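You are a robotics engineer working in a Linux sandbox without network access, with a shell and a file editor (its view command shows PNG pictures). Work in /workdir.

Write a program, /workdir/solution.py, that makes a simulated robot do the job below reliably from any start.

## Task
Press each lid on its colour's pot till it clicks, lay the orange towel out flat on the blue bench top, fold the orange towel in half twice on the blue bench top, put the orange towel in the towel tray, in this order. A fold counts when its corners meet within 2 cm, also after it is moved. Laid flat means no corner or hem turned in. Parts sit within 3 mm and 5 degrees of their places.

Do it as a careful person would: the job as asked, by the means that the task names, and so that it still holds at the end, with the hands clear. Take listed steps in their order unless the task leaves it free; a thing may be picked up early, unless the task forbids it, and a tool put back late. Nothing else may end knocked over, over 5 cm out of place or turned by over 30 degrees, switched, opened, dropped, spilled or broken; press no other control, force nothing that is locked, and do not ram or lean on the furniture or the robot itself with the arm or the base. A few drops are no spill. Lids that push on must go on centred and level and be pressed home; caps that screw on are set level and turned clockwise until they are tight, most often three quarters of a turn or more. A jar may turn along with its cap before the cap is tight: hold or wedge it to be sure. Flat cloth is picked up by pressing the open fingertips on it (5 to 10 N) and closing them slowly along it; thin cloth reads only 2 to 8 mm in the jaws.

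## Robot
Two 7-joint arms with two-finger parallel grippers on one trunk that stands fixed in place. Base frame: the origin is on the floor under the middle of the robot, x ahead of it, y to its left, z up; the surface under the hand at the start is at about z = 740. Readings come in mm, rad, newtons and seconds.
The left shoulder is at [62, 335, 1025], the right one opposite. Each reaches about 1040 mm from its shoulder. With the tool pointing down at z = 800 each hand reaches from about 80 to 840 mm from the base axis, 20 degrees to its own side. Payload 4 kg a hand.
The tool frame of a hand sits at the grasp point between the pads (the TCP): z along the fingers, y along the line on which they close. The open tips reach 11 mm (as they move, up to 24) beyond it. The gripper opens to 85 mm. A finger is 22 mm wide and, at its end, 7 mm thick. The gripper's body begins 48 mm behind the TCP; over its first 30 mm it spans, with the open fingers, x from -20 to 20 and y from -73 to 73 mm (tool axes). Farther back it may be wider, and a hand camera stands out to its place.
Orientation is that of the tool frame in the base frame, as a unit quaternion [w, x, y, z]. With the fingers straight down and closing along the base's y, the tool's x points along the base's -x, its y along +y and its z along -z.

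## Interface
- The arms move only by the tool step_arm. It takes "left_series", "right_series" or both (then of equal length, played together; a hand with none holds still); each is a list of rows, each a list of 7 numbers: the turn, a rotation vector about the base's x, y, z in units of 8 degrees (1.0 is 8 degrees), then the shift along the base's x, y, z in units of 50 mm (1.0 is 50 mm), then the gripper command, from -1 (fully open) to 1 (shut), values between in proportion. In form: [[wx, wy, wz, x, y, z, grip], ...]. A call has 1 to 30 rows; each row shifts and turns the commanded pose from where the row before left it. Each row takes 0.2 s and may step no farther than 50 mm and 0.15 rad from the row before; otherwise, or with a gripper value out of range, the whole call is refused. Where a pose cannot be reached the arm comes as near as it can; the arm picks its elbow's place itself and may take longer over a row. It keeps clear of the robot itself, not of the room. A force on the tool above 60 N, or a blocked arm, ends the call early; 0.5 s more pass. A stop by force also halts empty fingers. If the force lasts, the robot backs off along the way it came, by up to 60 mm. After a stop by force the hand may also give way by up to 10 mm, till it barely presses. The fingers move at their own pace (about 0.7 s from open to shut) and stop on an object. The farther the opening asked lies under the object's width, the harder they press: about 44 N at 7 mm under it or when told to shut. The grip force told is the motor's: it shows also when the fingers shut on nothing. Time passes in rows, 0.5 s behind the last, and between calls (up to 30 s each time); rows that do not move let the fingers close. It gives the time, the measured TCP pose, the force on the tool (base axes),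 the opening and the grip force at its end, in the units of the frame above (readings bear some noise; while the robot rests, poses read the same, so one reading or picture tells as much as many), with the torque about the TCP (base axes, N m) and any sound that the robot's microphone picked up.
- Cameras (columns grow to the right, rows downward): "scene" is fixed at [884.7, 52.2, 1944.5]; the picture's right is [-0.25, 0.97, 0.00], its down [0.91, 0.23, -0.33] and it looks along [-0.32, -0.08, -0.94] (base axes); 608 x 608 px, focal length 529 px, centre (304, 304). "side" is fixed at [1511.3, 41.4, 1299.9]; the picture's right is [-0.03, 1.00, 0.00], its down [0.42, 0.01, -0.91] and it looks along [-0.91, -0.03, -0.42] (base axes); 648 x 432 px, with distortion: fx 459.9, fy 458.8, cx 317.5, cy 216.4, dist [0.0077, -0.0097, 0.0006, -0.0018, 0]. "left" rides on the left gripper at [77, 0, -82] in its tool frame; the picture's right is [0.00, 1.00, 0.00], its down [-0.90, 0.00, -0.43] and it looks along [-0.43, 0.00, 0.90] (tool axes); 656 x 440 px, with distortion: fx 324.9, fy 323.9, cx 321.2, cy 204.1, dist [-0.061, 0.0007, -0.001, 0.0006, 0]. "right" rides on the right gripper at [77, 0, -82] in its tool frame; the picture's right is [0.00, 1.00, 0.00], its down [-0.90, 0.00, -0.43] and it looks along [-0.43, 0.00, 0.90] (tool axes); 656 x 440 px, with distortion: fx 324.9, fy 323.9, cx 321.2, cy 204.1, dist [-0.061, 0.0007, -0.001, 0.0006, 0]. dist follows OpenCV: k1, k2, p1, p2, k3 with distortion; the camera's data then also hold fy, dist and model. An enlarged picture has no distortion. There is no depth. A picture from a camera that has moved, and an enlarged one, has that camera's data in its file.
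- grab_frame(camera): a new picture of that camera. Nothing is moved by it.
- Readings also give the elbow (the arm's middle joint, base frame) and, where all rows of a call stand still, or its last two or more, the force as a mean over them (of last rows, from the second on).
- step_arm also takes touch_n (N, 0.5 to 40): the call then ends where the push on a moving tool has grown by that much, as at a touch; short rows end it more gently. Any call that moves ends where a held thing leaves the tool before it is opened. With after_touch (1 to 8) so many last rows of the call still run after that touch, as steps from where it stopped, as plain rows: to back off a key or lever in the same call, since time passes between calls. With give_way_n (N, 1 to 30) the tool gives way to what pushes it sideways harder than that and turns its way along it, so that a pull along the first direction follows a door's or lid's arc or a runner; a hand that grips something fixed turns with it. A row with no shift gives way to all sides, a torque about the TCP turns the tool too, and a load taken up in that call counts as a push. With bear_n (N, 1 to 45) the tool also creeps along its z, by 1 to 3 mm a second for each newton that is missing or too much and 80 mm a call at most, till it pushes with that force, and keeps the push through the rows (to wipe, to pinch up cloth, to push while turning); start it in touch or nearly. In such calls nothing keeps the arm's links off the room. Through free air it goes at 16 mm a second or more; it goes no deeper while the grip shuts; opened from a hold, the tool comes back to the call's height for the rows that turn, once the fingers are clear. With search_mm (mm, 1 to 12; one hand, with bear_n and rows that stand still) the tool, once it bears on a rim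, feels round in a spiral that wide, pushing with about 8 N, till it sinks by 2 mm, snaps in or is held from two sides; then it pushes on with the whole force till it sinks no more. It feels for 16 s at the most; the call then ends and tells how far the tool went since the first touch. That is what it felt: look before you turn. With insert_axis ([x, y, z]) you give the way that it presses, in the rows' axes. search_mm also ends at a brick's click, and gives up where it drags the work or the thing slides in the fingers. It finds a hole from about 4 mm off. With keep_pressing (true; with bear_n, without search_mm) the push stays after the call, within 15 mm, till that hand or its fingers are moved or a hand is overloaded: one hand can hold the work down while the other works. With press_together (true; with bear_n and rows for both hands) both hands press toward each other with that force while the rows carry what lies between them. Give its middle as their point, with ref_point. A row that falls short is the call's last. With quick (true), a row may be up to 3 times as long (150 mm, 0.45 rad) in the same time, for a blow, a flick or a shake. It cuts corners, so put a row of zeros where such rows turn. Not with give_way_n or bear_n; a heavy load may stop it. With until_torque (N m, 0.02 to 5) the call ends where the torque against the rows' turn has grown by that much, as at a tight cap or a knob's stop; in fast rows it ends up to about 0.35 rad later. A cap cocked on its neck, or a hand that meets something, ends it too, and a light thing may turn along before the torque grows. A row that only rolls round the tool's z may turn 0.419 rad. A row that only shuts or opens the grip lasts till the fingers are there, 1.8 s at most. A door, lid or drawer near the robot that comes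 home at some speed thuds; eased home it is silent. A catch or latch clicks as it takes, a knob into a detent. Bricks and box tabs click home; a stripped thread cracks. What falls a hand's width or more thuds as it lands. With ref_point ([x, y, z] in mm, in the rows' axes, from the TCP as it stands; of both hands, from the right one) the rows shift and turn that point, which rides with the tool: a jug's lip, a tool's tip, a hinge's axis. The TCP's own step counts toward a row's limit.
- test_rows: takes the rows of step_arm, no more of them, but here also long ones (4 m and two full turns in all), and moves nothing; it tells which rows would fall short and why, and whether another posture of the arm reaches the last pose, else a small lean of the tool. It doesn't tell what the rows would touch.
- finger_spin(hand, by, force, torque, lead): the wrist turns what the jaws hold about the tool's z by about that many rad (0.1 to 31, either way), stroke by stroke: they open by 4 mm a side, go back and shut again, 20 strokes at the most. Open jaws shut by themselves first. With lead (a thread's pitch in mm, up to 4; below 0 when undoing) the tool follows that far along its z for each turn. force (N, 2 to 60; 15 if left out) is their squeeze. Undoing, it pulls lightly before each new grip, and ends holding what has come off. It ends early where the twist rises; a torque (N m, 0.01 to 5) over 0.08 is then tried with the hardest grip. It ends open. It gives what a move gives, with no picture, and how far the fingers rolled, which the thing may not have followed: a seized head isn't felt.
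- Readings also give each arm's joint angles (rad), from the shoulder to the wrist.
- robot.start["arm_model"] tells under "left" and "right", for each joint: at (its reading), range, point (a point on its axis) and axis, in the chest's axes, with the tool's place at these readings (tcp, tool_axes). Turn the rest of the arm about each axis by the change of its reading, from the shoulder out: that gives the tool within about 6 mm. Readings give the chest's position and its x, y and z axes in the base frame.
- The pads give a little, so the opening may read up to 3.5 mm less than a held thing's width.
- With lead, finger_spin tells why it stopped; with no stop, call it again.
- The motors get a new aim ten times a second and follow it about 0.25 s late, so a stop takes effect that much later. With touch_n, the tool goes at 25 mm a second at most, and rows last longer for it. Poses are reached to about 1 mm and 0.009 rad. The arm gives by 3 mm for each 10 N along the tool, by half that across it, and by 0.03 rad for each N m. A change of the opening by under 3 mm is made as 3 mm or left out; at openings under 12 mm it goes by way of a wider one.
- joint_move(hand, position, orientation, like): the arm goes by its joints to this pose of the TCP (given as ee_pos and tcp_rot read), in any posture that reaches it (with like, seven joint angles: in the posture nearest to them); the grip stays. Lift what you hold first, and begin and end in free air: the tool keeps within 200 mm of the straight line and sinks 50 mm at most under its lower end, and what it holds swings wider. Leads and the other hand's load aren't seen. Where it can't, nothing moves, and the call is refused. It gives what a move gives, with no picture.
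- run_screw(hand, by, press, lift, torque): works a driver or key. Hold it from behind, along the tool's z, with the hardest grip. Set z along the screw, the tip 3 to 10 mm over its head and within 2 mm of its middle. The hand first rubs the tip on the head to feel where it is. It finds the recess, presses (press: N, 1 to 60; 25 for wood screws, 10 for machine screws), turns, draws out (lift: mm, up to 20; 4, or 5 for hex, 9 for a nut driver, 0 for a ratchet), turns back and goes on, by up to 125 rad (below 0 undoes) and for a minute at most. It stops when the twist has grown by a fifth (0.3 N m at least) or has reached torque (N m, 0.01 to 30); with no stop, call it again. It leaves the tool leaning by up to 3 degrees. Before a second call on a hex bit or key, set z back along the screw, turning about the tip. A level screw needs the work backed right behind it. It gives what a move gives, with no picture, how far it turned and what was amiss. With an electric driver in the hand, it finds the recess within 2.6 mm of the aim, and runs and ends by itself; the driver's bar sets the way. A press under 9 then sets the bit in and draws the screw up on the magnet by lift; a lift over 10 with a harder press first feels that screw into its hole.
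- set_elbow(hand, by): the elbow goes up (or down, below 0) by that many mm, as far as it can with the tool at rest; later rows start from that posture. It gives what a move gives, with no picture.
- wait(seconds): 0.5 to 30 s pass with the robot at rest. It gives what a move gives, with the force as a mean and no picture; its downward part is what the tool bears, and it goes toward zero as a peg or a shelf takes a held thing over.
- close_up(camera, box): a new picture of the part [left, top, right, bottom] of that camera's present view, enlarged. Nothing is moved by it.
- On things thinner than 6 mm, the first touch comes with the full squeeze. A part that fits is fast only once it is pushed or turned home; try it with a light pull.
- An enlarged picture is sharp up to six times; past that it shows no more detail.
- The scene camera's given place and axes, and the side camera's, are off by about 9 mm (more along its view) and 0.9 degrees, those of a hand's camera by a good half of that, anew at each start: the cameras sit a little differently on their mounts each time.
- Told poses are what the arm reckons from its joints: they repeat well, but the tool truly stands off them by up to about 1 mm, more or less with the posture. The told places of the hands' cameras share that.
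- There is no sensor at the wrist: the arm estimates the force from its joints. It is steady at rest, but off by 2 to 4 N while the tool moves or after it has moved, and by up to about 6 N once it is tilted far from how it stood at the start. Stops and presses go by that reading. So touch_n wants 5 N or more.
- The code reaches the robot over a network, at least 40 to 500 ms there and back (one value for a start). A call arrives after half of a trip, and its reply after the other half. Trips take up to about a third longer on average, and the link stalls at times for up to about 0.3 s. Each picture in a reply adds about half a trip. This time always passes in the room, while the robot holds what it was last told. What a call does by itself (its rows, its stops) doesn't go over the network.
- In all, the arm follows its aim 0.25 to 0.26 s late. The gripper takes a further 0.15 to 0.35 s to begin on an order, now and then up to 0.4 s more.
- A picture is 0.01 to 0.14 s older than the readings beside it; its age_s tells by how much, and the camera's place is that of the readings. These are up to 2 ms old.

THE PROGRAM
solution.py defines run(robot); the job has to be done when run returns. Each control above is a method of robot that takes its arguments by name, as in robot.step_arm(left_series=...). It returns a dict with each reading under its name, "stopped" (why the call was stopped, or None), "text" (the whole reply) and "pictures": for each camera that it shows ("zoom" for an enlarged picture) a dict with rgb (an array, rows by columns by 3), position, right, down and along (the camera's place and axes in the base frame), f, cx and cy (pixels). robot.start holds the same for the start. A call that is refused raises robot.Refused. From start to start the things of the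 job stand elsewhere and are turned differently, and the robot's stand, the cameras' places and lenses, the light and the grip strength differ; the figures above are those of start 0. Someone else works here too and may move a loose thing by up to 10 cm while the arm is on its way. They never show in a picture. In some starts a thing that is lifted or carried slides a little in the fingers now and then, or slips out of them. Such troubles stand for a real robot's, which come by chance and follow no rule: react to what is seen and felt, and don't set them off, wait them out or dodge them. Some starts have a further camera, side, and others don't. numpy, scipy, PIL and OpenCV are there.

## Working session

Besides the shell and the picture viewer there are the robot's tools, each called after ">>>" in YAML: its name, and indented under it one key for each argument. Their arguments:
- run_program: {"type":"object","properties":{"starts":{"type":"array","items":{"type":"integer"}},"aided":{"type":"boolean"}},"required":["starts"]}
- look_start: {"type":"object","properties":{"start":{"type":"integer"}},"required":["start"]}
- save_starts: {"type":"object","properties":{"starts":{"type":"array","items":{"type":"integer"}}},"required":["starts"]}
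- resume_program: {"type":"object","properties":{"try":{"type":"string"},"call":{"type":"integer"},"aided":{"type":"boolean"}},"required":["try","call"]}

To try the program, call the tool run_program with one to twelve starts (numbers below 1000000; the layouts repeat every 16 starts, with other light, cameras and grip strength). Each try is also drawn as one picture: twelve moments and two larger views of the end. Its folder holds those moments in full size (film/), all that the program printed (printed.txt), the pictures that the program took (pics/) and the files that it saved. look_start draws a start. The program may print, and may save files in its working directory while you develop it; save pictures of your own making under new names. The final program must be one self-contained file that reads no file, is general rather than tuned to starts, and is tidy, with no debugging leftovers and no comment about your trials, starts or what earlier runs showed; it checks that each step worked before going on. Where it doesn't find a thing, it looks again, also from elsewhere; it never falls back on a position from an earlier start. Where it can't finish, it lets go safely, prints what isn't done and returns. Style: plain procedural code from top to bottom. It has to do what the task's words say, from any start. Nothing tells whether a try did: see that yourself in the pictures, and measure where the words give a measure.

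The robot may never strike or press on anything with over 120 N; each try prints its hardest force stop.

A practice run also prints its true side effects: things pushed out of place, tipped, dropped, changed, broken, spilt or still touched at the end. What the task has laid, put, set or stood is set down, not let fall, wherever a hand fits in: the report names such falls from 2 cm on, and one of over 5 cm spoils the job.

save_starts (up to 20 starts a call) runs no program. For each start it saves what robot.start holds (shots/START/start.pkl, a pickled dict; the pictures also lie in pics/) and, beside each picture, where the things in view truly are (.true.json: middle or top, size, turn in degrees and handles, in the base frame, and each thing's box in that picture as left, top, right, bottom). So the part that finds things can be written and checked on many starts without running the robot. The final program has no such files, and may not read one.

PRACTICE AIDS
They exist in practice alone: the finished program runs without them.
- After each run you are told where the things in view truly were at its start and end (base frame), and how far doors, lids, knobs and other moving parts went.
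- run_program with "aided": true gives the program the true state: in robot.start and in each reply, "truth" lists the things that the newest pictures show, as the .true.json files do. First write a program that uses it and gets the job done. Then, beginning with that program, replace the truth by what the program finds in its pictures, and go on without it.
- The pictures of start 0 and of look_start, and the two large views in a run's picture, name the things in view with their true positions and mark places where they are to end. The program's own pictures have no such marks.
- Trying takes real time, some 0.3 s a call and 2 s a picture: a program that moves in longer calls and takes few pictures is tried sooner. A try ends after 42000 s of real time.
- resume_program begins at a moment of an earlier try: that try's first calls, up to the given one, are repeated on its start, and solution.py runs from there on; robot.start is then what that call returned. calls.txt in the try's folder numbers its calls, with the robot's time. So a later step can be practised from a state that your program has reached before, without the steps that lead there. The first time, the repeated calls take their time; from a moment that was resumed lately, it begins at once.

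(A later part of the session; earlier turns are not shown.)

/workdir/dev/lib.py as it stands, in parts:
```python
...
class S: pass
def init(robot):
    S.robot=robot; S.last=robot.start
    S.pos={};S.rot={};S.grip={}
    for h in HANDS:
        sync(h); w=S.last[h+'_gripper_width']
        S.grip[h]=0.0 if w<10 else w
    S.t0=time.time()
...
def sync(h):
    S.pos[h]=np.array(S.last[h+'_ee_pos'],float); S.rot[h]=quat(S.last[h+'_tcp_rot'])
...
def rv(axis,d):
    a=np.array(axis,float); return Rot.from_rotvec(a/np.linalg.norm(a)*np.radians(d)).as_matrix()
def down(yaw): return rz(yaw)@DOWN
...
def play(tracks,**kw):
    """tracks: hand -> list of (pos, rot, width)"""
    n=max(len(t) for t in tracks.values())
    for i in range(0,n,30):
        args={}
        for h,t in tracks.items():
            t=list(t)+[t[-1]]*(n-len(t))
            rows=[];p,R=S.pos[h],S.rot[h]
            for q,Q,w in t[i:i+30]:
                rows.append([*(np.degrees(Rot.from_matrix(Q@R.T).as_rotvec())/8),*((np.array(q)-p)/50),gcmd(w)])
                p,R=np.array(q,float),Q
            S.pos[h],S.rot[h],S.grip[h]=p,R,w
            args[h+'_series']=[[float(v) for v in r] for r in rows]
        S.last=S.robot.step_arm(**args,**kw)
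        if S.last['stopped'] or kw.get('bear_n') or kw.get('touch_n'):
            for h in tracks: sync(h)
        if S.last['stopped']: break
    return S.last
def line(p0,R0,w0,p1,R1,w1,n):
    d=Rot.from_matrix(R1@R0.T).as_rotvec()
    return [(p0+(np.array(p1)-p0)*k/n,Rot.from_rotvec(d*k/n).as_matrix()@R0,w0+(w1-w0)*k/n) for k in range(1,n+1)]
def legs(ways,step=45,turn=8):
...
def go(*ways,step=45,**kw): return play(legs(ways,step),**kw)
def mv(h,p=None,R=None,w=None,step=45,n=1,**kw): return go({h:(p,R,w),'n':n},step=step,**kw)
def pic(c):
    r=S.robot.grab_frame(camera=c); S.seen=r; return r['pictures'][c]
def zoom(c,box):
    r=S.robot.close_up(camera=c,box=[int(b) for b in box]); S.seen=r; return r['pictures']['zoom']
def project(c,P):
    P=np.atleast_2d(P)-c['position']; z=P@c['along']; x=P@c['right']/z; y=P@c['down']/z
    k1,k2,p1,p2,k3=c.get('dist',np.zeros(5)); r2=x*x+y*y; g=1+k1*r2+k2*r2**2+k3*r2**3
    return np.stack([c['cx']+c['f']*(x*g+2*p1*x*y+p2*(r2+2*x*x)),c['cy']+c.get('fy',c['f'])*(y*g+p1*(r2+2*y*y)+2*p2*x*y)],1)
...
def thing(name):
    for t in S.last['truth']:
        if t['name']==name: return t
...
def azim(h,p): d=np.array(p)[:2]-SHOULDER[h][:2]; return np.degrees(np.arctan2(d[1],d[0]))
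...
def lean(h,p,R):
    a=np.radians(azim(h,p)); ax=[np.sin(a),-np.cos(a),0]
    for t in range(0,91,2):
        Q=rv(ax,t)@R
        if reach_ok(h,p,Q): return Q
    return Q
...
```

View /workdir/v/a.png

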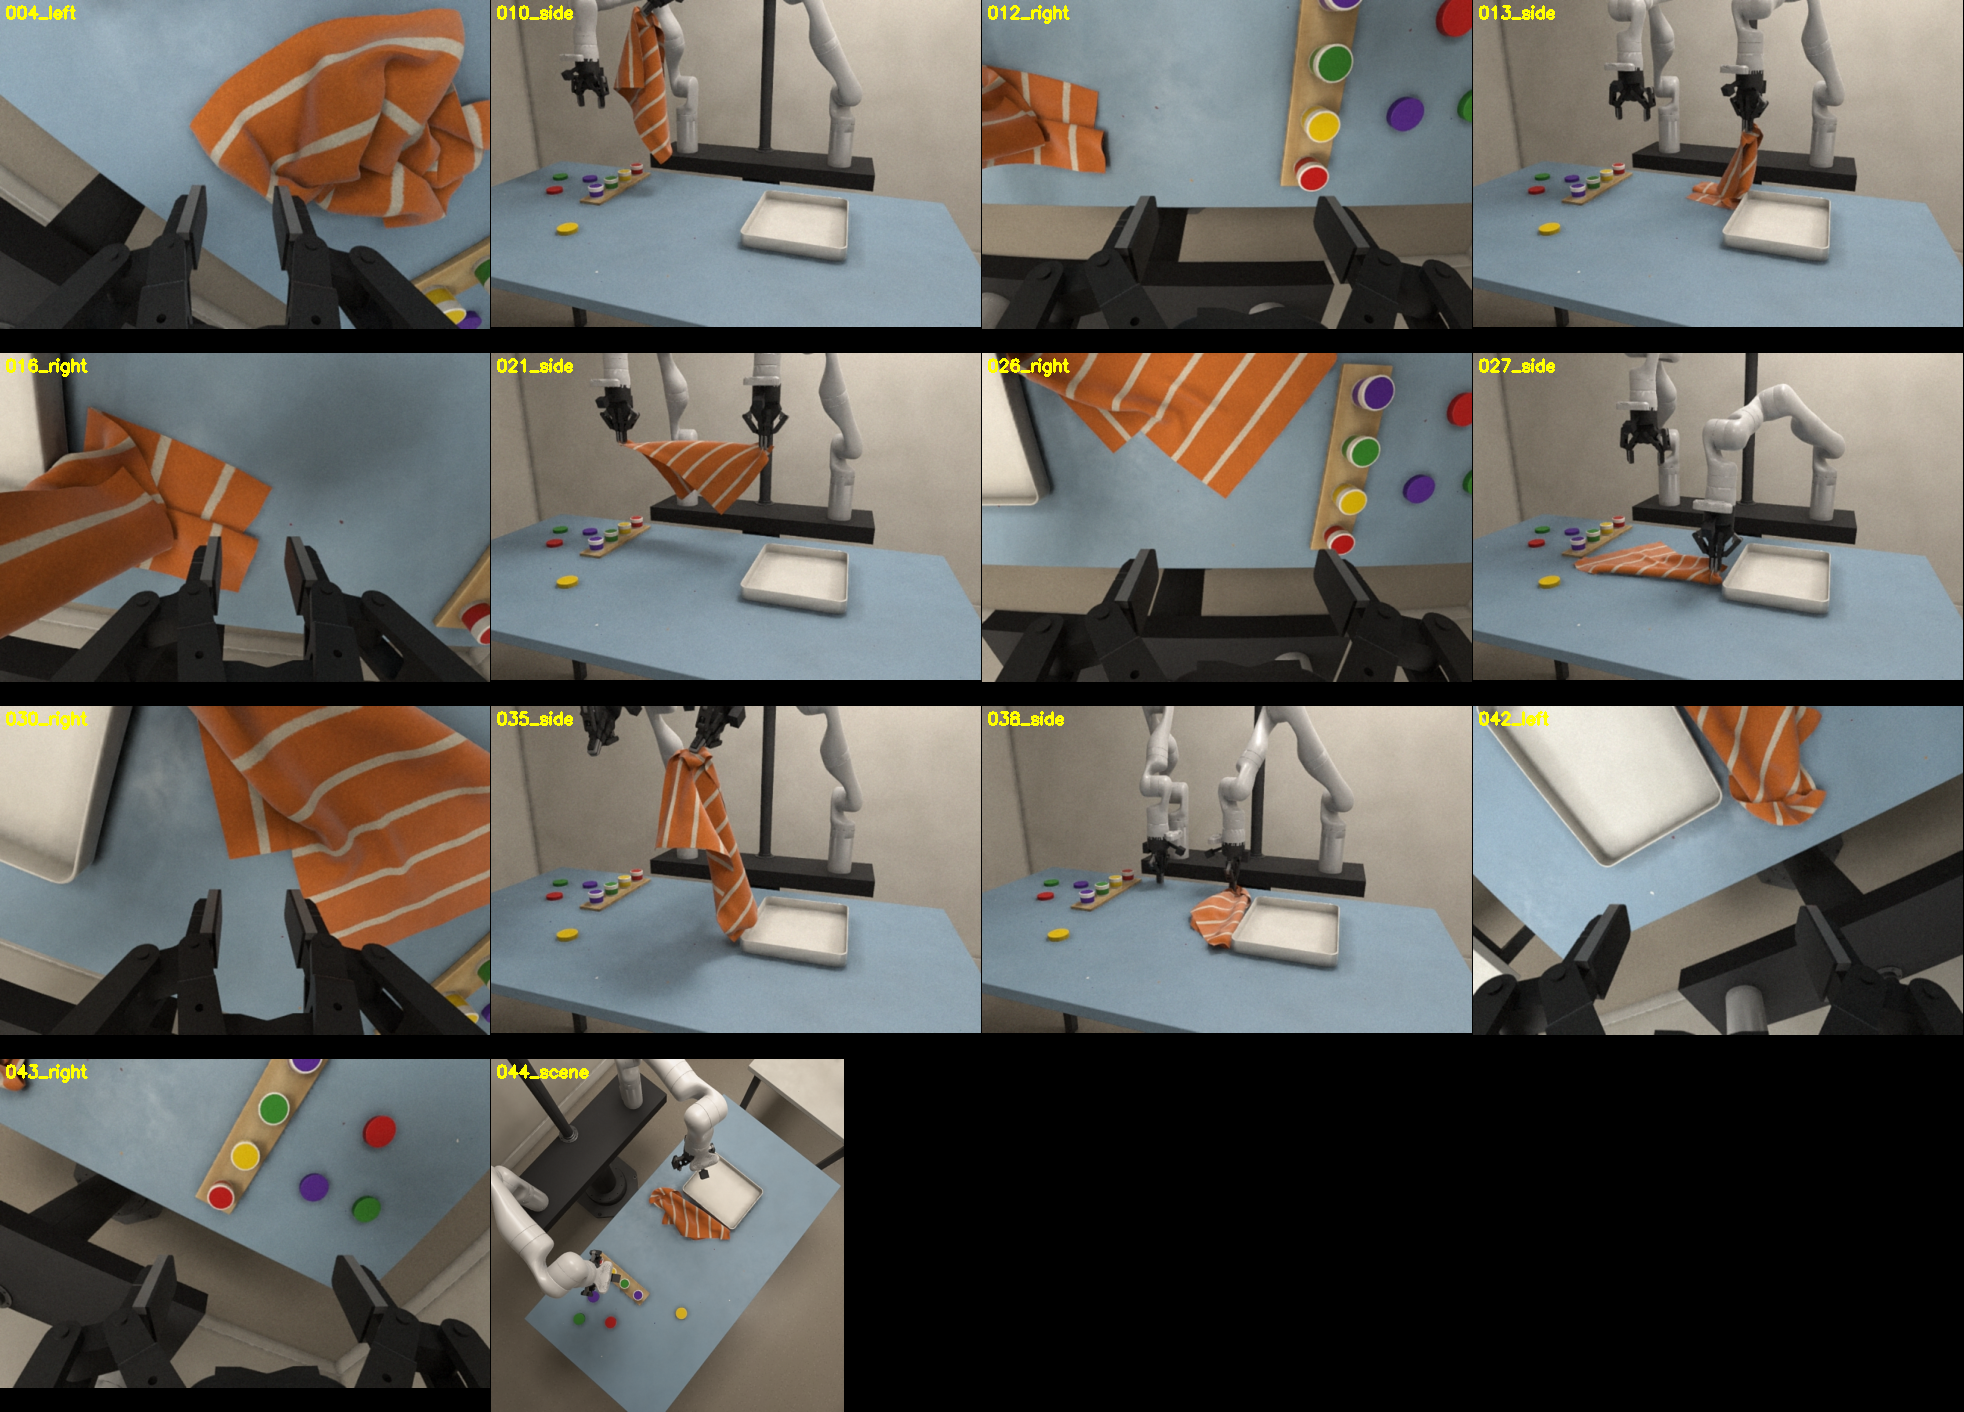

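```bash
cd /workdir; python3 - <<'E'
import pickle,glob,json,numpy as np,cv2,sys
sys.path.insert(0,'dev'); from lib import project
st={}
tips=[]
for f in sorted(glob.glob('shots/*/start.pkl'),key=lambda f:int(f.split('/')[1])):
    s=pickle.load(open(f,'rb')); d=f[:-9]
    for cam in ('left','right','scene'):
        c=s['pictures'][cam]; hsv=cv2.cvtColor(cv2.GaussianBlur(c['rgb'],(0,0),1).astype(np.float32)/255,cv2.COLOR_RGB2HSV)
        for t in json.load(open(d+f'pics/000_{cam}.true.json'))['things']:
            if 'box' in t and 'lid' in t['name']:
                l,tp,r,b=t['box']; p=hsv[(tp+b)//2,(l+r)//2]
                if p[1]>.35 and p[2]>.15: st.setdefault(t['name'],[]).append([(p[0]+30)%360-30,p[1],p[2]])
            if t['name']=='orange towel' and 'box' in t:
                l,tp,r,b=t['box']; p=hsv[tp:b,l:r].reshape(-1,3); p=p[(p[:,0]<45)&(p[:,1]>.55)]
                if len(p)>200: st.setdefault('towel',[]).append(np.median(p,0))
            if t['name']=='tray':
                u,v=project(c,np.array(t['top']))[0].astype(int)
                if 0<u<hsv.shape[1] and 0<v<250: st.setdefault('tray',[]).append(hsv[v,u])
        p=hsv.reshape(-1,3); p=p[(p[:,0]>150)&(p[:,0]<240)&(p[:,2]>.3)]; st.setdefault('bench',[]).append(np.median(p,0))
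    if len(tips)<8: tips.append(cv2.resize(s['pictures']['left']['rgb'][240:340,130:520,::-1],None,fx=2.4,fy=2.4,interpolation=cv2.INTER_CUBIC))
for k,v in st.items(): print(k,len(v),*[np.round(np.percentile(np.array(v)[:,i],[0,5,50,95,100]),2) for i in range(3)])
cv2.imwrite('v/a.png',np.vstack([np.hstack(tips[i:i+2]) for i in range(0,8,2)]))
E
```

```text
towel 107 [19.2  20.   21.26 22.5  22.63] [0.67 0.7  0.73 0.76 0.77] [0.4  0.5  0.63 0.76 0.95]
tray 39 [  0.     0.    32.73  72.   285.  ] [0.   0.   0.09 0.16 0.19] [0.74 0.79 0.93 1.   1.  ]
bench 108 [163.64 194.54 205.14 211.45 216.47] [0.04 0.1  0.16 0.22 0.26] [0.49 0.54 0.65 0.81 0.93]
red pot lid 79 [0.   0.39 1.33 2.29 2.9 ] [0.65 0.75 0.82 0.85 0.88] [0.47 0.56 0.68 0.82 1.  ]
yellow pot lid 82 [44.36 45.31 47.71 50.47 55.03] [0.65 0.73 0.9  0.95 0.96] [0.46 0.7  0.85 1.   1.  ]
purple pot lid 70 [261.76 264.44 268.   272.12 276.87] [0.59 0.62 0.68 0.69 0.7 ] [0.38 0.39 0.51 0.64 0.69]
green pot lid 61 [103.26 106.23 109.5  112.34 114.43] [0.54 0.61 0.64 0.67 0.68] [0.33 0.37 0.47 0.58 0.62]
```

View /workdir/v/a.png

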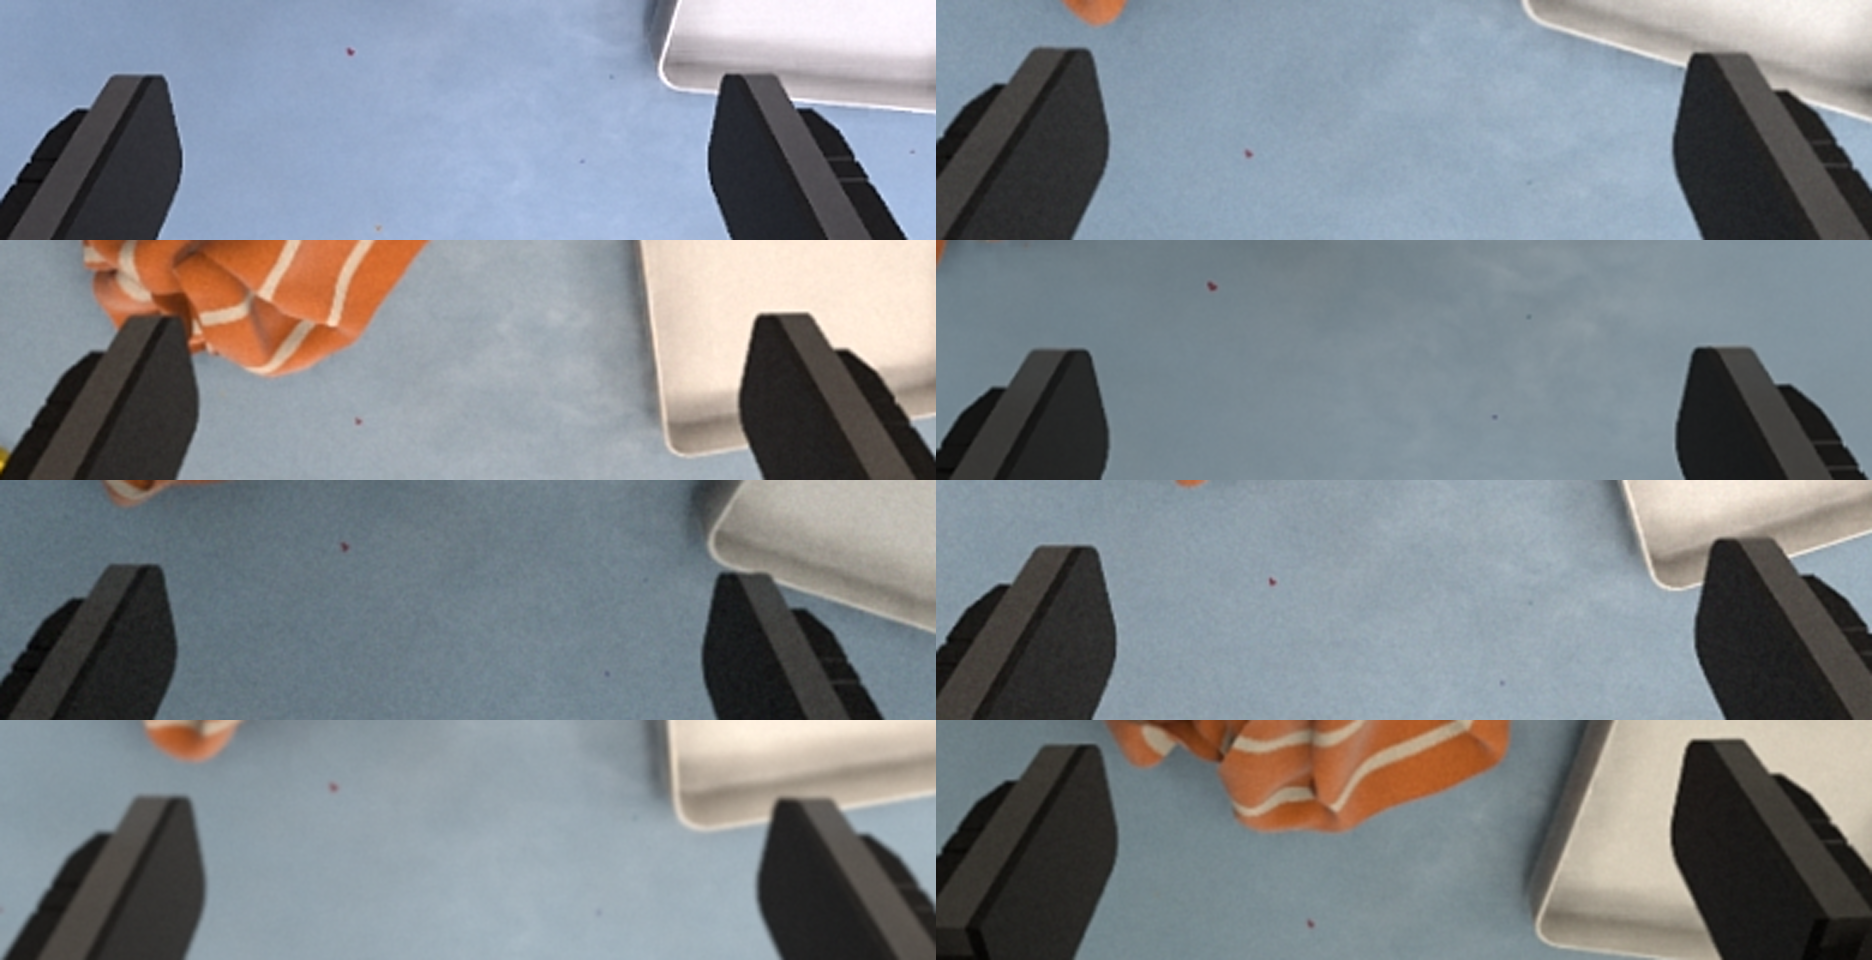

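```bash
cd /workdir; cat > dev/trace.py <<'E'
"""Development wrapper: writes each call, its reply and the truth to trace.txt; keeps pictures with their state."""
import numpy as np, time, pickle, sys, builtins, cv2
class Trace:
    def __init__(s,robot):
        s.r=robot; s.start=robot.start; s.Refused=robot.Refused; s.f=open('trace.txt','w',buffering=1); s.n=0; s.t0=time.time(); s.state=robot.start
    def note(s,*a): s.f.write('## '+' '.join(map(str,a))+'\n')
    def __getattr__(s,name):
        def call(**kw):
            try: r=getattr(s.r,name)(**kw)
            except s.Refused as e:
                s.f.write(f'REFUSED {name} {e}\n'); raise
            s.n+=1
            opts={k:(len(v) if k.endswith('series') else v) for k,v in kw.items() if k not in('like','orientation')}
            fr=sys._getframe(1); who=[]
            while fr and fr.f_code.co_name!='run' and len(who)<6: who.append(fr.f_code.co_name); fr=fr.f_back
            line=f"{s.n} {name} {'<'.join(who[1:][-3:])} {opts}"
            if 'time' in r:
                s.state=r
                line+=f" t={r['time']} real={time.time()-s.t0:.0f}"
                for h in('left','right'):
                    if h+'_series' in kw or kw.get('hand')==h: line+=f"\n     {h[0]} {r[h+'_ee_pos']} F={r[h+'_ft_force']} w={r[h+'_gripper_width']} g={r[h+'_grasp_force']} q={np.round(r[h+'_joint angles'],1).tolist()}"
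                ex=[l for l in r['text'].split('\n') if not l.startswith(('time','left_','right_','chest')) and 'joints allow' not in l]
                if ex: line+='\n     !! '+' | '.join(ex)
                for t in r.get('truth',[]):
                    if t['name']=='orange towel':
                        x=f"\n     towel {np.round(t['own_corners']).astype(int).tolist()} open={t['lies_open']} top={t['top_z']}"
                        if x!=getattr(s,'__dict__').get('lt'): line+=x; s.lt=x
                    elif 'lid' in t['name']:
                        x=(t['centre'],t['tilt'])
                        if x!=s.__dict__.get(t['name']): line+=f"\n     {t['name']} {x}"; s.__dict__[t['name']]=x
            elif name=='test_rows': line+=' '+r['text']
            for c,p in r['pictures'].items():
                q={k:v for k,v in p.items() if k!='rgb'}; q['jpg']=cv2.imencode('.png',p['rgb'])[1]
                pickle.dump(dict(cam=q,camera=kw.get('camera'),who=who,truth=r.get('truth'),state={k:v for k,v in s.state.items() if k not in('pictures','text')}),open(f'shot_{s.n:03d}.pkl','wb'))
            s.f.write(line+'\n')
            return r
        return call
def load(f):
    d=pickle.load(open(f,'rb')); d['cam']['rgb']=cv2.imdecode(d['cam'].pop('jpg'),1); return d
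E
mv dev/trace.py dev/tracer.py
python3 - <<'E'
s=open('/workdir/dev/lib.py').read()
s=s.replace("""        if S.last['stopped']: break
""","""        if S.last['stopped']: break
        if 'out of reach' in S.last['text']:
            for h in tracks: sync(h)
            break
""")
s+='''
def home(h,p,yaw=180):
    R=down(yaw); q=Rot.from_matrix(R).as_quat(); a=-np.radians(azim(h,p))
    S.last=S.robot.joint_move(hand=h,position=list(map(float,p)),orientation=[q[3],*q[:3]],like=[a,.45,0,1.5,0,1.2,0]); sync(h)
def rays(c,uv):
    K=np.array([[c['f'],0,c['cx']],[0,c.get('fy',c['f']),c['cy']],[0,0,1]])
    xy=cv2.undistortPoints(np.array(uv,float).reshape(-1,1,2),K,np.array(c.get('dist',np.zeros(5)),float)).reshape(-1,2)
    return xy[:,:1]*c['right']+xy[:,1:]*c['down']+c['along']
def onplane(c,uv,z):
    d=rays(c,uv); return c['position']+d*((z-c['position'][2])/d[:,2:])
HUES={'red':1,'yellow':48,'green':110,'purple':268}
def blobs(c,name):
    hsv=cv2.cvtColor(cv2.GaussianBlur(c['rgb'],(0,0),.8).astype(np.float32)/255,cv2.COLOR_RGB2HSV)
    m=(np.abs((hsv[...,0]-HUES[name]+180)%360-180)<(9 if name in('red','yellow') else 25))&(hsv[...,1]>(.55 if name=='yellow' else .42))&(hsv[...,2]>.1)
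    m=cv2.morphologyEx(m.astype(np.uint8),cv2.MORPH_OPEN,np.ones((3,3),np.uint8))
    return [k[:,0].astype(float) for k in cv2.findContours(m,cv2.RETR_EXTERNAL,cv2.CHAIN_APPROX_NONE)[0] if cv2.contourArea(k)>150]
def circle(P):
    s=np.linalg.lstsq(np.c_[2*P[:,:2],np.ones(len(P))],(P[:,:2]**2).sum(1),rcond=None)[0]; r=np.sqrt(s[2]+s[:2]@s[:2])
    return s[:2],r,np.std(np.linalg.norm(P[:,:2]-s[:2],axis=1))
'''
open('/workdir/dev/lib.py','w').write(s)
E
cat > solution.py <<'E'
import sys; sys.path.insert(0,'/workdir/dev')
from lib import *
from tracer import Trace
def run(robot):
    robot=Trace(robot); init(robot)
    b=thing('blue bench top')['top']; x0=b[0]-350; ys=b[1]-320; xs=x0+195
    lids={n:np.array(thing(n+' pot lid')['centre']) for n in HUES if thing(n+' pot lid')}
    home('left',[480,250,1050]); home('right',[xs-40,ys,1000])
    zoom('right',[110,180,530,400]); zoom('left',[110,180,530,400])
    def cam_at(h,p,yaw,pitch=15):
        R=down(yaw)@rv([0,1,0],pitch); return (np.array(p)-R@[77,0,-82],R,None)
    views=[]
    for yaw,dx,dy,z,pitch in [(90,0,0,1000,20),(180,0,0,1080,20),(270,0,0,1000,20),(270,0,150,980,-5),(90,0,-150,980,-5)]:
        go({'right':cam_at('right',[xs+dx,ys+dy,z],yaw,pitch),'n':2},{'n':1}); views.append(pic('right'))
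    pots={}
    for n in HUES:
        est=[]
        for c in (views[0],views[2]):
            f=[circle(onplane(c,k,783)) for k in blobs(c,n)]
            f=[q for q in f if abs(q[0][1]-ys)<30 and 15<q[1]<24 and q[2]<1.5]
            if f: est.append(f[0][0]); robot.note(n,f)
        if len(est)==2: pots[n]=np.mean(est,0)
    robot.note(pots)
    k=0
    for n in [n for n in HUES if n in pots and n in lids][:2]:
        g=lids[n]; y=180
        if abs(g[1]-ys)<90 and g[0]<xs+170: y=90
        R=lean('right',[*g[:2],764],down(y)) if y==90 else down(y)
        if y==180:
            y=azim('right',g)+180; R=lean('right',[*g[:2],764],down(y))
        tilt=np.arccos(-R[2,2]); tip=np.array([*g[:2],742.5+11*np.sin(tilt)]); p=tip-R[:,2]*21.2
        go({'right':([*p[:2],900],R,64)},{'right':(p+[0,0,50],R,64)}); zoom('right',[110,60,530,340])
        go({'right':(p,R,64),'step':20},{'right':(None,None,0)})
        q=np.array([*pots[n],783+11*np.sin(tilt)])-R[:,2]*21.2
        go({'right':([*p[:2],q[2]+40],None,None)},{'right':(q+[0,0,25],None,None)},{'n':1}); zoom('right',[110,60,530,340])
        mv('right',q+[0,0,6],step=10)
        mv('right',q+[0,0,-12],step=2,touch_n=6)
        for i in range(5):
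            mv('right',S.pos['right']+[0,0,-3.5],n=2)
            if 'click' in S.last['text'] or S.last['right_ft_force'][2]>45: break
        mv('right',w=64)
        mv('right',S.pos['right']+[0,0,50]);zoom('right',[110,60,530,340]); mv('right',S.pos['right']+[0,0,60])
    mv('right',[350,ys-250,1050],down(150))
    for yaw,dx,dy,z,pitch in [(270,0,200,1020,-5),(200,60,220,1050,5),(270,0,260,940,-25)]:
        go({'left':cam_at('left',[xs+dx,ys+dy,z],yaw,pitch),'n':2},{'n':1}); pic('left')
E
```

```text
(no output)
```

>>> run_program:
  starts: [0,1,2,4,5,6,7,9,10,12,13,14]
  aided: true

```text
start 0: the program ran to its end; ended at 84 s after 53 calls; force stops 0; side effects: none; picture: runs/006_start0/film.png
truly, at the start (base frame, mm): red pot lid middle [600.0, -494.0, 746.0], turned -144.0 degrees; yellow pot lid middle [489.0, -548.0, 746.0], turned -126.0 degrees; green pot lid middle [332.0, -488.0, 746.0], turned 11.0 degrees; purple pot lid middle [433.0, -651.0, 746.0], turned 5.0 degrees; orange towel middle [563.0, -28.0, 757.0], its own corners [[536.0, -58.0, 741.0], [634.0, -135.0, 743.0], [642.0, -44.0, 741.0], [527.0, 131.0, 741.0]], 31% lying open; blue bench top top [680.0, -100.0, 740.0], turned -90.0 degrees; tray top [636.0, 304.0, 744.0], turned -97.0 degrees; towel tray middle [636.0, 304.0, 757.0], turned -97.0 degrees
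truly, at the end (base frame, mm): red pot lid middle [600.0, -494.0, 746.0], turned -144.0 degrees; yellow pot lid middle [489.0, -548.0, 746.0], turned -126.0 degrees; green pot lid middle [332.0, -488.0, 746.0], turned 11.0 degrees; purple pot lid middle [433.0, -651.0, 746.0], turned 5.0 degrees; orange towel middle [563.0, -28.0, 757.0], its own corners [[536.0, -58.0, 741.0], [634.0, -135.0, 743.0], [642.0, -44.0, 741.0], [527.0, 131.0, 741.0]], 31% lying open; blue bench top top [680.0, -100.0, 740.0], turned -90.0 degrees; tray top [636.0, 304.0, 744.0], turned -97.0 degrees

start 1: the program ran to its end; ended at 64 s after 37 calls; force stops 0; side effects: none; picture: runs/006_start1/film.png
truly, at the start (base frame, mm): red pot lid middle [498.0, -451.0, 746.0], turned -143.0 degrees; yellow pot lid middle [761.0, -437.0, 746.0], turned 164.0 degrees; green pot lid middle [372.0, -310.0, 746.0], turned 126.0 degrees; purple pot lid middle [460.0, -354.0, 746.0], turned -104.0 degrees; orange towel middle [543.0, 25.0, 758.0], its own corners [[528.0, -24.0, 741.0], [603.0, -65.0, 762.0], [643.0, 60.0, 741.0], [446.0, 154.0, 741.0]], 26% lying open; blue bench top top [680.0, 50.0, 740.0], turned -90.0 degrees; tray top [537.0, 434.0, 744.0], turned -109.0 degrees; towel tray middle [537.0, 434.0, 757.0], turned -109.0 degrees
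truly, at the end (base frame, mm): red pot lid middle [498.0, -451.0, 746.0], turned -143.0 degrees; yellow pot lid middle [761.0, -437.0, 746.0], turned 164.0 degrees; green pot lid middle [372.0, -310.0, 746.0], turned 126.0 degrees; purple pot lid middle [460.0, -354.0, 746.0], turned -104.0 degrees; orange towel middle [543.0, 25.0, 758.0], its own corners [[528.0, -24.0, 741.0], [603.0, -65.0, 762.0], [643.0, 60.0, 741.0], [446.0, 154.0, 741.0]], 26% lying open; blue bench top top [680.0, 50.0, 740.0], turned -90.0 degrees; tray top [537.0, 434.0, 744.0], turned -109.0 degrees

start 2: the program ran to its end; ended at 89 s after 53 calls; force stops 0; side effects: none; picture: runs/006_start2/film.png
truly, at the start (base frame, mm): red pot lid middle [431.0, -436.0, 746.0], turned 5.0 degrees; yellow pot lid middle [819.0, -179.0, 746.0], turned 13.0 degrees; green pot lid middle [610.0, -366.0, 746.0], turned -86.0 degrees; purple pot lid middle [599.0, -488.0, 746.0], turned 81.0 degrees; orange towel middle [607.0, 52.0, 758.0], its own corners [[592.0, 24.0, 741.0], [704.0, -25.0, 754.0], [681.0, 62.0, 744.0], [508.0, 205.0, 741.0]], 30% lying open; blue bench top top [680.0, 50.0, 740.0], turned -90.0 degrees; tray top [600.0, 435.0, 744.0], turned -78.0 degrees
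truly, at the end (base frame, mm): red pot lid middle [431.0, -436.0, 746.0], turned 5.0 degrees; yellow pot lid middle [819.0, -179.0, 746.0], turned 13.0 degrees; green pot lid middle [610.0, -366.0, 746.0], turned -86.0 degrees; purple pot lid middle [599.0, -488.0, 746.0], turned 81.0 degrees; orange towel middle [607.0, 52.0, 758.0], its own corners [[592.0, 24.0, 741.0], [704.0, -25.0, 754.0], [681.0, 62.0, 744.0], [508.0, 205.0, 741.0]], 30% lying open; blue bench top top [680.0, 50.0, 740.0], turned -90.0 degrees; tray top [600.0, 435.0, 744.0], turned -78.0 degrees

start 4: the program ran to its end; ended at 86 s after 53 calls; force stops 0; side effects: none; picture: runs/006_start4/film.png
truly, at the start (base frame, mm): red pot lid middle [694.0, -304.0, 746.0], turned -39.0 degrees; yellow pot lid middle [335.0, -465.0, 746.0], turned -63.0 degrees; green pot lid middle [338.0, -373.0, 746.0], turned -167.0 degrees; purple pot lid middle [452.0, -411.0, 746.0], turned 47.0 degrees; orange towel middle [583.0, -15.0, 757.0], its own corners [[570.0, -38.0, 741.0], [593.0, -122.0, 756.0], [676.0, -27.0, 741.0], [590.0, 126.0, 741.0]], 28% lying open; blue bench top top [630.0, 0.0, 740.0], turned -90.0 degrees; tray top [594.0, 427.0, 744.0], turned -110.0 degrees; towel tray middle [594.0, 427.0, 757.0], turned -110.0 degrees
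truly, at the end (base frame, mm): red pot lid middle [694.0, -304.0, 746.0], turned -39.0 degrees; yellow pot lid middle [335.0, -465.0, 746.0], turned -63.0 degrees; green pot lid middle [338.0, -373.0, 746.0], turned -167.0 degrees; purple pot lid middle [452.0, -411.0, 746.0], turned 47.0 degrees; orange towel middle [583.0, -15.0, 757.0], its own corners [[570.0, -38.0, 741.0], [593.0, -122.0, 756.0], [676.0, -27.0, 741.0], [590.0, 126.0, 741.0]], 28% lying open; blue bench top top [630.0, 0.0, 740.0], turned -90.0 degrees; tray top [594.0, 427.0, 744.0], turned -110.0 degrees

start 5: the program ran to its end; ended at 82 s after 53 calls; force stops 0; side effects: none; picture: runs/006_start5/film.png
truly, at the start (base frame, mm): red pot lid middle [565.0, -431.0, 746.0], turned -174.0 degrees; yellow pot lid middle [342.0, -514.0, 746.0], turned -98.0 degrees; green pot lid middle [631.0, -531.0, 746.0], turned -125.0 degrees; purple pot lid middle [438.0, -500.0, 746.0], turned -137.0 degrees; orange towel middle [502.0, -14.0, 757.0], its own corners [[492.0, -43.0, 741.0], [533.0, -120.0, 751.0], [621.0, -6.0, 741.0], [462.0, 133.0, 741.0]], 28% lying open; blue bench top top [630.0, -50.0, 740.0], turned -90.0 degrees; tray top [523.0, 333.0, 744.0], turned -70.0 degrees; towel tray middle [523.0, 333.0, 757.0], turned -70.0 degrees
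truly, at the end (base frame, mm): red pot lid middle [565.0, -431.0, 746.0], turned -174.0 degrees; yellow pot lid middle [342.0, -514.0, 746.0], turned -98.0 degrees; green pot lid middle [631.0, -531.0, 746.0], turned -125.0 degrees; purple pot lid middle [438.0, -500.0, 746.0], turned -137.0 degrees; orange towel middle [502.0, -14.0, 757.0], its own corners [[492.0, -43.0, 741.0], [533.0, -120.0, 751.0], [621.0, -6.0, 741.0], [462.0, 133.0, 741.0]], 28% lying open; blue bench top top [630.0, -50.0, 740.0], turned -90.0 degrees; tray top [523.0, 333.0, 744.0], turned -70.0 degrees

start 6: the program ran to its end; ended at 89 s after 53 calls; force stops 0; side effects: none; picture: runs/006_start6/film.png
truly, at the start (base frame, mm): red pot lid middle [733.0, -423.0, 746.0], turned -67.0 degrees; yellow pot lid middle [546.0, -400.0, 746.0], turned -9.0 degrees; green pot lid middle [559.0, -503.0, 746.0], turned 49.0 degrees; purple pot lid middle [451.0, -428.0, 746.0], turned -126.0 degrees; orange towel middle [578.0, -1.0, 758.0], its own corners [[554.0, -37.0, 741.0], [601.0, -111.0, 757.0], [671.0, 5.0, 741.0], [549.0, 113.0, 741.0]], 24% lying open; blue bench top top [630.0, 0.0, 740.0], turned -90.0 degrees; tray top [552.0, 352.0, 744.0], turned -79.0 degrees; towel tray middle [552.0, 352.0, 757.0], turned -79.0 degrees
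truly, at the end (base frame, mm): red pot lid middle [733.0, -423.0, 746.0], turned -67.0 degrees; yellow pot lid middle [546.0, -400.0, 746.0], turned -9.0 degrees; green pot lid middle [559.0, -503.0, 746.0], turned 49.0 degrees; purple pot lid middle [451.0, -428.0, 746.0], turned -126.0 degrees; orange towel middle [578.0, -1.0, 758.0], its own corners [[554.0, -37.0, 741.0], [601.0, -111.0, 757.0], [671.0, 5.0, 741.0], [549.0, 113.0, 741.0]], 24% lying open; blue bench top top [630.0, 0.0, 740.0], turned -90.0 degrees; tray top [552.0, 352.0, 744.0], turned -79.0 degrees

start 7: the program ran to its end; ended at 89 s after 53 calls; force stops 0; side effects: none; picture: runs/006_start7/film.png
truly, at the start (base frame, mm): red pot lid middle [575.0, -395.0, 746.0], turned -95.0 degrees; yellow pot lid middle [826.0, -334.0, 746.0], turned -10.0 degrees; green pot lid middle [630.0, -537.0, 746.0], turned 75.0 degrees; purple pot lid middle [419.0, -382.0, 746.0], turned 176.0 degrees; orange towel middle [576.0, 68.0, 756.0], its own corners [[563.0, 50.0, 741.0], [583.0, -34.0, 753.0], [650.0, 58.0, 741.0], [552.0, 213.0, 741.0]], 28% lying open; blue bench top top [680.0, 0.0, 740.0], turned -90.0 degrees; tray top [626.0, 357.0, 744.0], turned -102.0 degrees; towel tray middle [626.0, 357.0, 757.0], turned -102.0 degrees
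truly, at the end (base frame, mm): red pot lid middle [575.0, -395.0, 746.0], turned -95.0 degrees; yellow pot lid middle [826.0, -334.0, 746.0], turned -10.0 degrees; green pot lid middle [630.0, -537.0, 746.0], turned 75.0 degrees; purple pot lid middle [419.0, -382.0, 746.0], turned 176.0 degrees; orange towel middle [576.0, 68.0, 756.0], its own corners [[563.0, 50.0, 741.0], [583.0, -34.0, 753.0], [650.0, 58.0, 741.0], [552.0, 213.0, 741.0]], 28% lying open; blue bench top top [680.0, 0.0, 740.0], turned -90.0 degrees; tray top [626.0, 357.0, 744.0], turned -102.0 degrees

start 9: the program ran to its end; ended at 77 s after 53 calls; force stops 0; side effects: none; picture: runs/006_start9/film.png
truly, at the start (base frame, mm): red pot lid middle [569.0, -550.0, 746.0], turned 15.0 degrees; yellow pot lid middle [754.0, -382.0, 746.0], turned 174.0 degrees; green pot lid middle [707.0, -514.0, 746.0], turned -136.0 degrees; purple pot lid middle [472.0, -515.0, 746.0], turned 153.0 degrees; orange towel middle [623.0, -16.0, 758.0], its own corners [[634.0, -37.0, 741.0], [691.0, -107.0, 758.0], [699.0, -28.0, 741.0], [551.0, 97.0, 741.0]], 29% lying open; blue bench top top [680.0, -100.0, 740.0], turned -90.0 degrees; tray top [592.0, 329.0, 744.0], turned -95.0 degrees; towel tray middle [592.0, 329.0, 757.0], turned -95.0 degrees
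truly, at the end (base frame, mm): red pot lid middle [569.0, -550.0, 746.0], turned 15.0 degrees; yellow pot lid middle [754.0, -382.0, 746.0], turned 174.0 degrees; green pot lid middle [707.0, -514.0, 746.0], turned -136.0 degrees; purple pot lid middle [472.0, -515.0, 746.0], turned 153.0 degrees; orange towel middle [623.0, -16.0, 758.0], its own corners [[634.0, -37.0, 741.0], [691.0, -107.0, 758.0], [699.0, -28.0, 741.0], [551.0, 97.0, 741.0]], 29% lying open; blue bench top top [680.0, -100.0, 740.0], turned -90.0 degrees; tray top [592.0, 329.0, 744.0], turned -95.0 degrees

start 10: the program ran to its end; ended at 79 s after 53 calls; force stops 0; side effects: none; picture: runs/006_start10/film.png
truly, at the start (base frame, mm): red pot lid middle [668.0, -519.0, 746.0], turned -130.0 degrees; yellow pot lid middle [880.0, -292.0, 746.0], turned 36.0 degrees; green pot lid middle [554.0, -595.0, 746.0], turned -128.0 degrees; purple pot lid middle [539.0, -485.0, 746.0], turned 51.0 degrees; orange towel middle [585.0, -89.0, 757.0], its own corners [[602.0, -108.0, 741.0], [659.0, -170.0, 758.0], [666.0, -44.0, 741.0], [489.0, 5.0, 741.0]], 28% lying open; blue bench top top [730.0, -50.0, 740.0], turned -90.0 degrees; tray top [673.0, 253.0, 744.0], turned -90.0 degrees; towel tray middle [673.0, 253.0, 757.0], turned -90.0 degrees
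truly, at the end (base frame, mm): red pot lid middle [668.0, -519.0, 746.0], turned -130.0 degrees; yellow pot lid middle [880.0, -292.0, 746.0], turned 36.0 degrees; green pot lid middle [554.0, -595.0, 746.0], turned -128.0 degrees; purple pot lid middle [539.0, -485.0, 746.0], turned 51.0 degrees; orange towel middle [585.0, -89.0, 757.0], its own corners [[602.0, -108.0, 741.0], [659.0, -170.0, 758.0], [666.0, -44.0, 741.0], [489.0, 5.0, 741.0]], 28% lying open; blue bench top top [730.0, -50.0, 740.0], turned -90.0 degrees; tray top [673.0, 253.0, 744.0], turned -90.0 degrees

start 12: the program ran to its end; ended at 87 s after 53 calls; force stops 0; side effects: none; picture: runs/006_start12/film.png
truly, at the start (base frame, mm): red pot lid middle [489.0, -456.0, 746.0], turned -20.0 degrees; yellow pot lid middle [777.0, -408.0, 746.0], turned 74.0 degrees; green pot lid middle [696.0, -499.0, 746.0], turned 34.0 degrees; purple pot lid middle [593.0, -612.0, 746.0], turned -123.0 degrees; orange towel middle [624.0, -56.0, 758.0], its own corners [[622.0, -82.0, 741.0], [691.0, -140.0, 758.0], [723.0, -34.0, 741.0], [560.0, 68.0, 741.0]], 24% lying open; blue bench top top [730.0, -50.0, 740.0], turned -90.0 degrees; tray top [666.0, 261.0, 744.0], turned -95.0 degrees; towel tray middle [666.0, 261.0, 757.0], turned -95.0 degrees
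truly, at the end (base frame, mm): red pot lid middle [489.0, -456.0, 746.0], turned -20.0 degrees; yellow pot lid middle [777.0, -408.0, 746.0], turned 74.0 degrees; green pot lid middle [696.0, -499.0, 746.0], turned 34.0 degrees; purple pot lid middle [593.0, -612.0, 746.0], turned -123.0 degrees; orange towel middle [624.0, -56.0, 758.0], its own corners [[622.0, -82.0, 741.0], [691.0, -140.0, 758.0], [723.0, -34.0, 741.0], [560.0, 68.0, 741.0]], 24% lying open; blue bench top top [730.0, -50.0, 740.0], turned -90.0 degrees; tray top [666.0, 261.0, 744.0], turned -95.0 degrees

start 13: the program ran to its end; ended at 79 s after 54 calls; force stops 0; side effects: none; picture: runs/006_start13/film.png
truly, at the start (base frame, mm): red pot lid middle [518.0, -576.0, 746.0], turned -148.0 degrees; yellow pot lid middle [845.0, -486.0, 746.0], turned 39.0 degrees; green pot lid middle [459.0, -674.0, 746.0], turned 31.0 degrees; purple pot lid middle [602.0, -605.0, 746.0], turned -131.0 degrees; orange towel middle [627.0, -103.0, 758.0], its own corners [[620.0, -126.0, 741.0], [646.0, -210.0, 767.0], [718.0, -147.0, 741.0], [619.0, 33.0, 741.0]], 27% lying open; blue bench top top [730.0, -150.0, 740.0], turned -90.0 degrees; tray top [572.0, 151.0, 744.0], turned -86.0 degrees; towel tray middle [572.0, 151.0, 757.0], turned -86.0 degrees
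truly, at the end (base frame, mm): red pot lid middle [518.0, -576.0, 746.0], turned -148.0 degrees; yellow pot lid middle [845.0, -486.0, 746.0], turned 39.0 degrees; green pot lid middle [459.0, -674.0, 746.0], turned 31.0 degrees; purple pot lid middle [602.0, -605.0, 746.0], turned -131.0 degrees; orange towel middle [627.0, -103.0, 758.0], its own corners [[620.0, -126.0, 741.0], [646.0, -210.0, 767.0], [718.0, -147.0, 741.0], [619.0, 33.0, 741.0]], 27% lying open; blue bench top top [730.0, -150.0, 740.0], turned -90.0 degrees; tray top [572.0, 151.0, 744.0], turned -86.0 degrees; towel tray middle [572.0, 151.0, 757.0], turned -86.0 degrees

start 14: the program ran to its end; ended at 93 s after 53 calls; force stops 0; side effects: none; picture: runs/006_start14/film.png
truly, at the start (base frame, mm): red pot lid middle [565.0, -521.0, 746.0], turned -173.0 degrees; yellow pot lid middle [398.0, -493.0, 746.0], turned -15.0 degrees; green pot lid middle [356.0, -614.0, 746.0], turned 155.0 degrees; purple pot lid middle [646.0, -571.0, 746.0], turned 146.0 degrees; orange towel middle [525.0, -91.0, 759.0], its own corners [[505.0, -131.0, 741.0], [623.0, -162.0, 741.0], [588.0, -89.0, 741.0], [483.0, 75.0, 741.0]], 29% lying open; blue bench top top [630.0, -100.0, 740.0], turned -90.0 degrees; tray top [574.0, 279.0, 744.0], turned -103.0 degrees; towel tray middle [574.0, 279.0, 757.0], turned -103.0 degrees
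truly, at the end (base frame, mm): red pot lid middle [565.0, -521.0, 746.0], turned -173.0 degrees; yellow pot lid middle [398.0, -493.0, 746.0], turned -15.0 degrees; green pot lid middle [356.0, -614.0, 746.0], turned 155.0 degrees; purple pot lid middle [646.0, -571.0, 746.0], turned 146.0 degrees; orange towel middle [525.0, -91.0, 759.0], its own corners [[505.0, -131.0, 741.0], [623.0, -162.0, 741.0], [588.0, -89.0, 741.0], [483.0, 75.0, 741.0]], 29% lying open; blue bench top top [630.0, -100.0, 740.0], turned -90.0 degrees; tray top [574.0, 279.0, 744.0], turned -103.0 degrees
```

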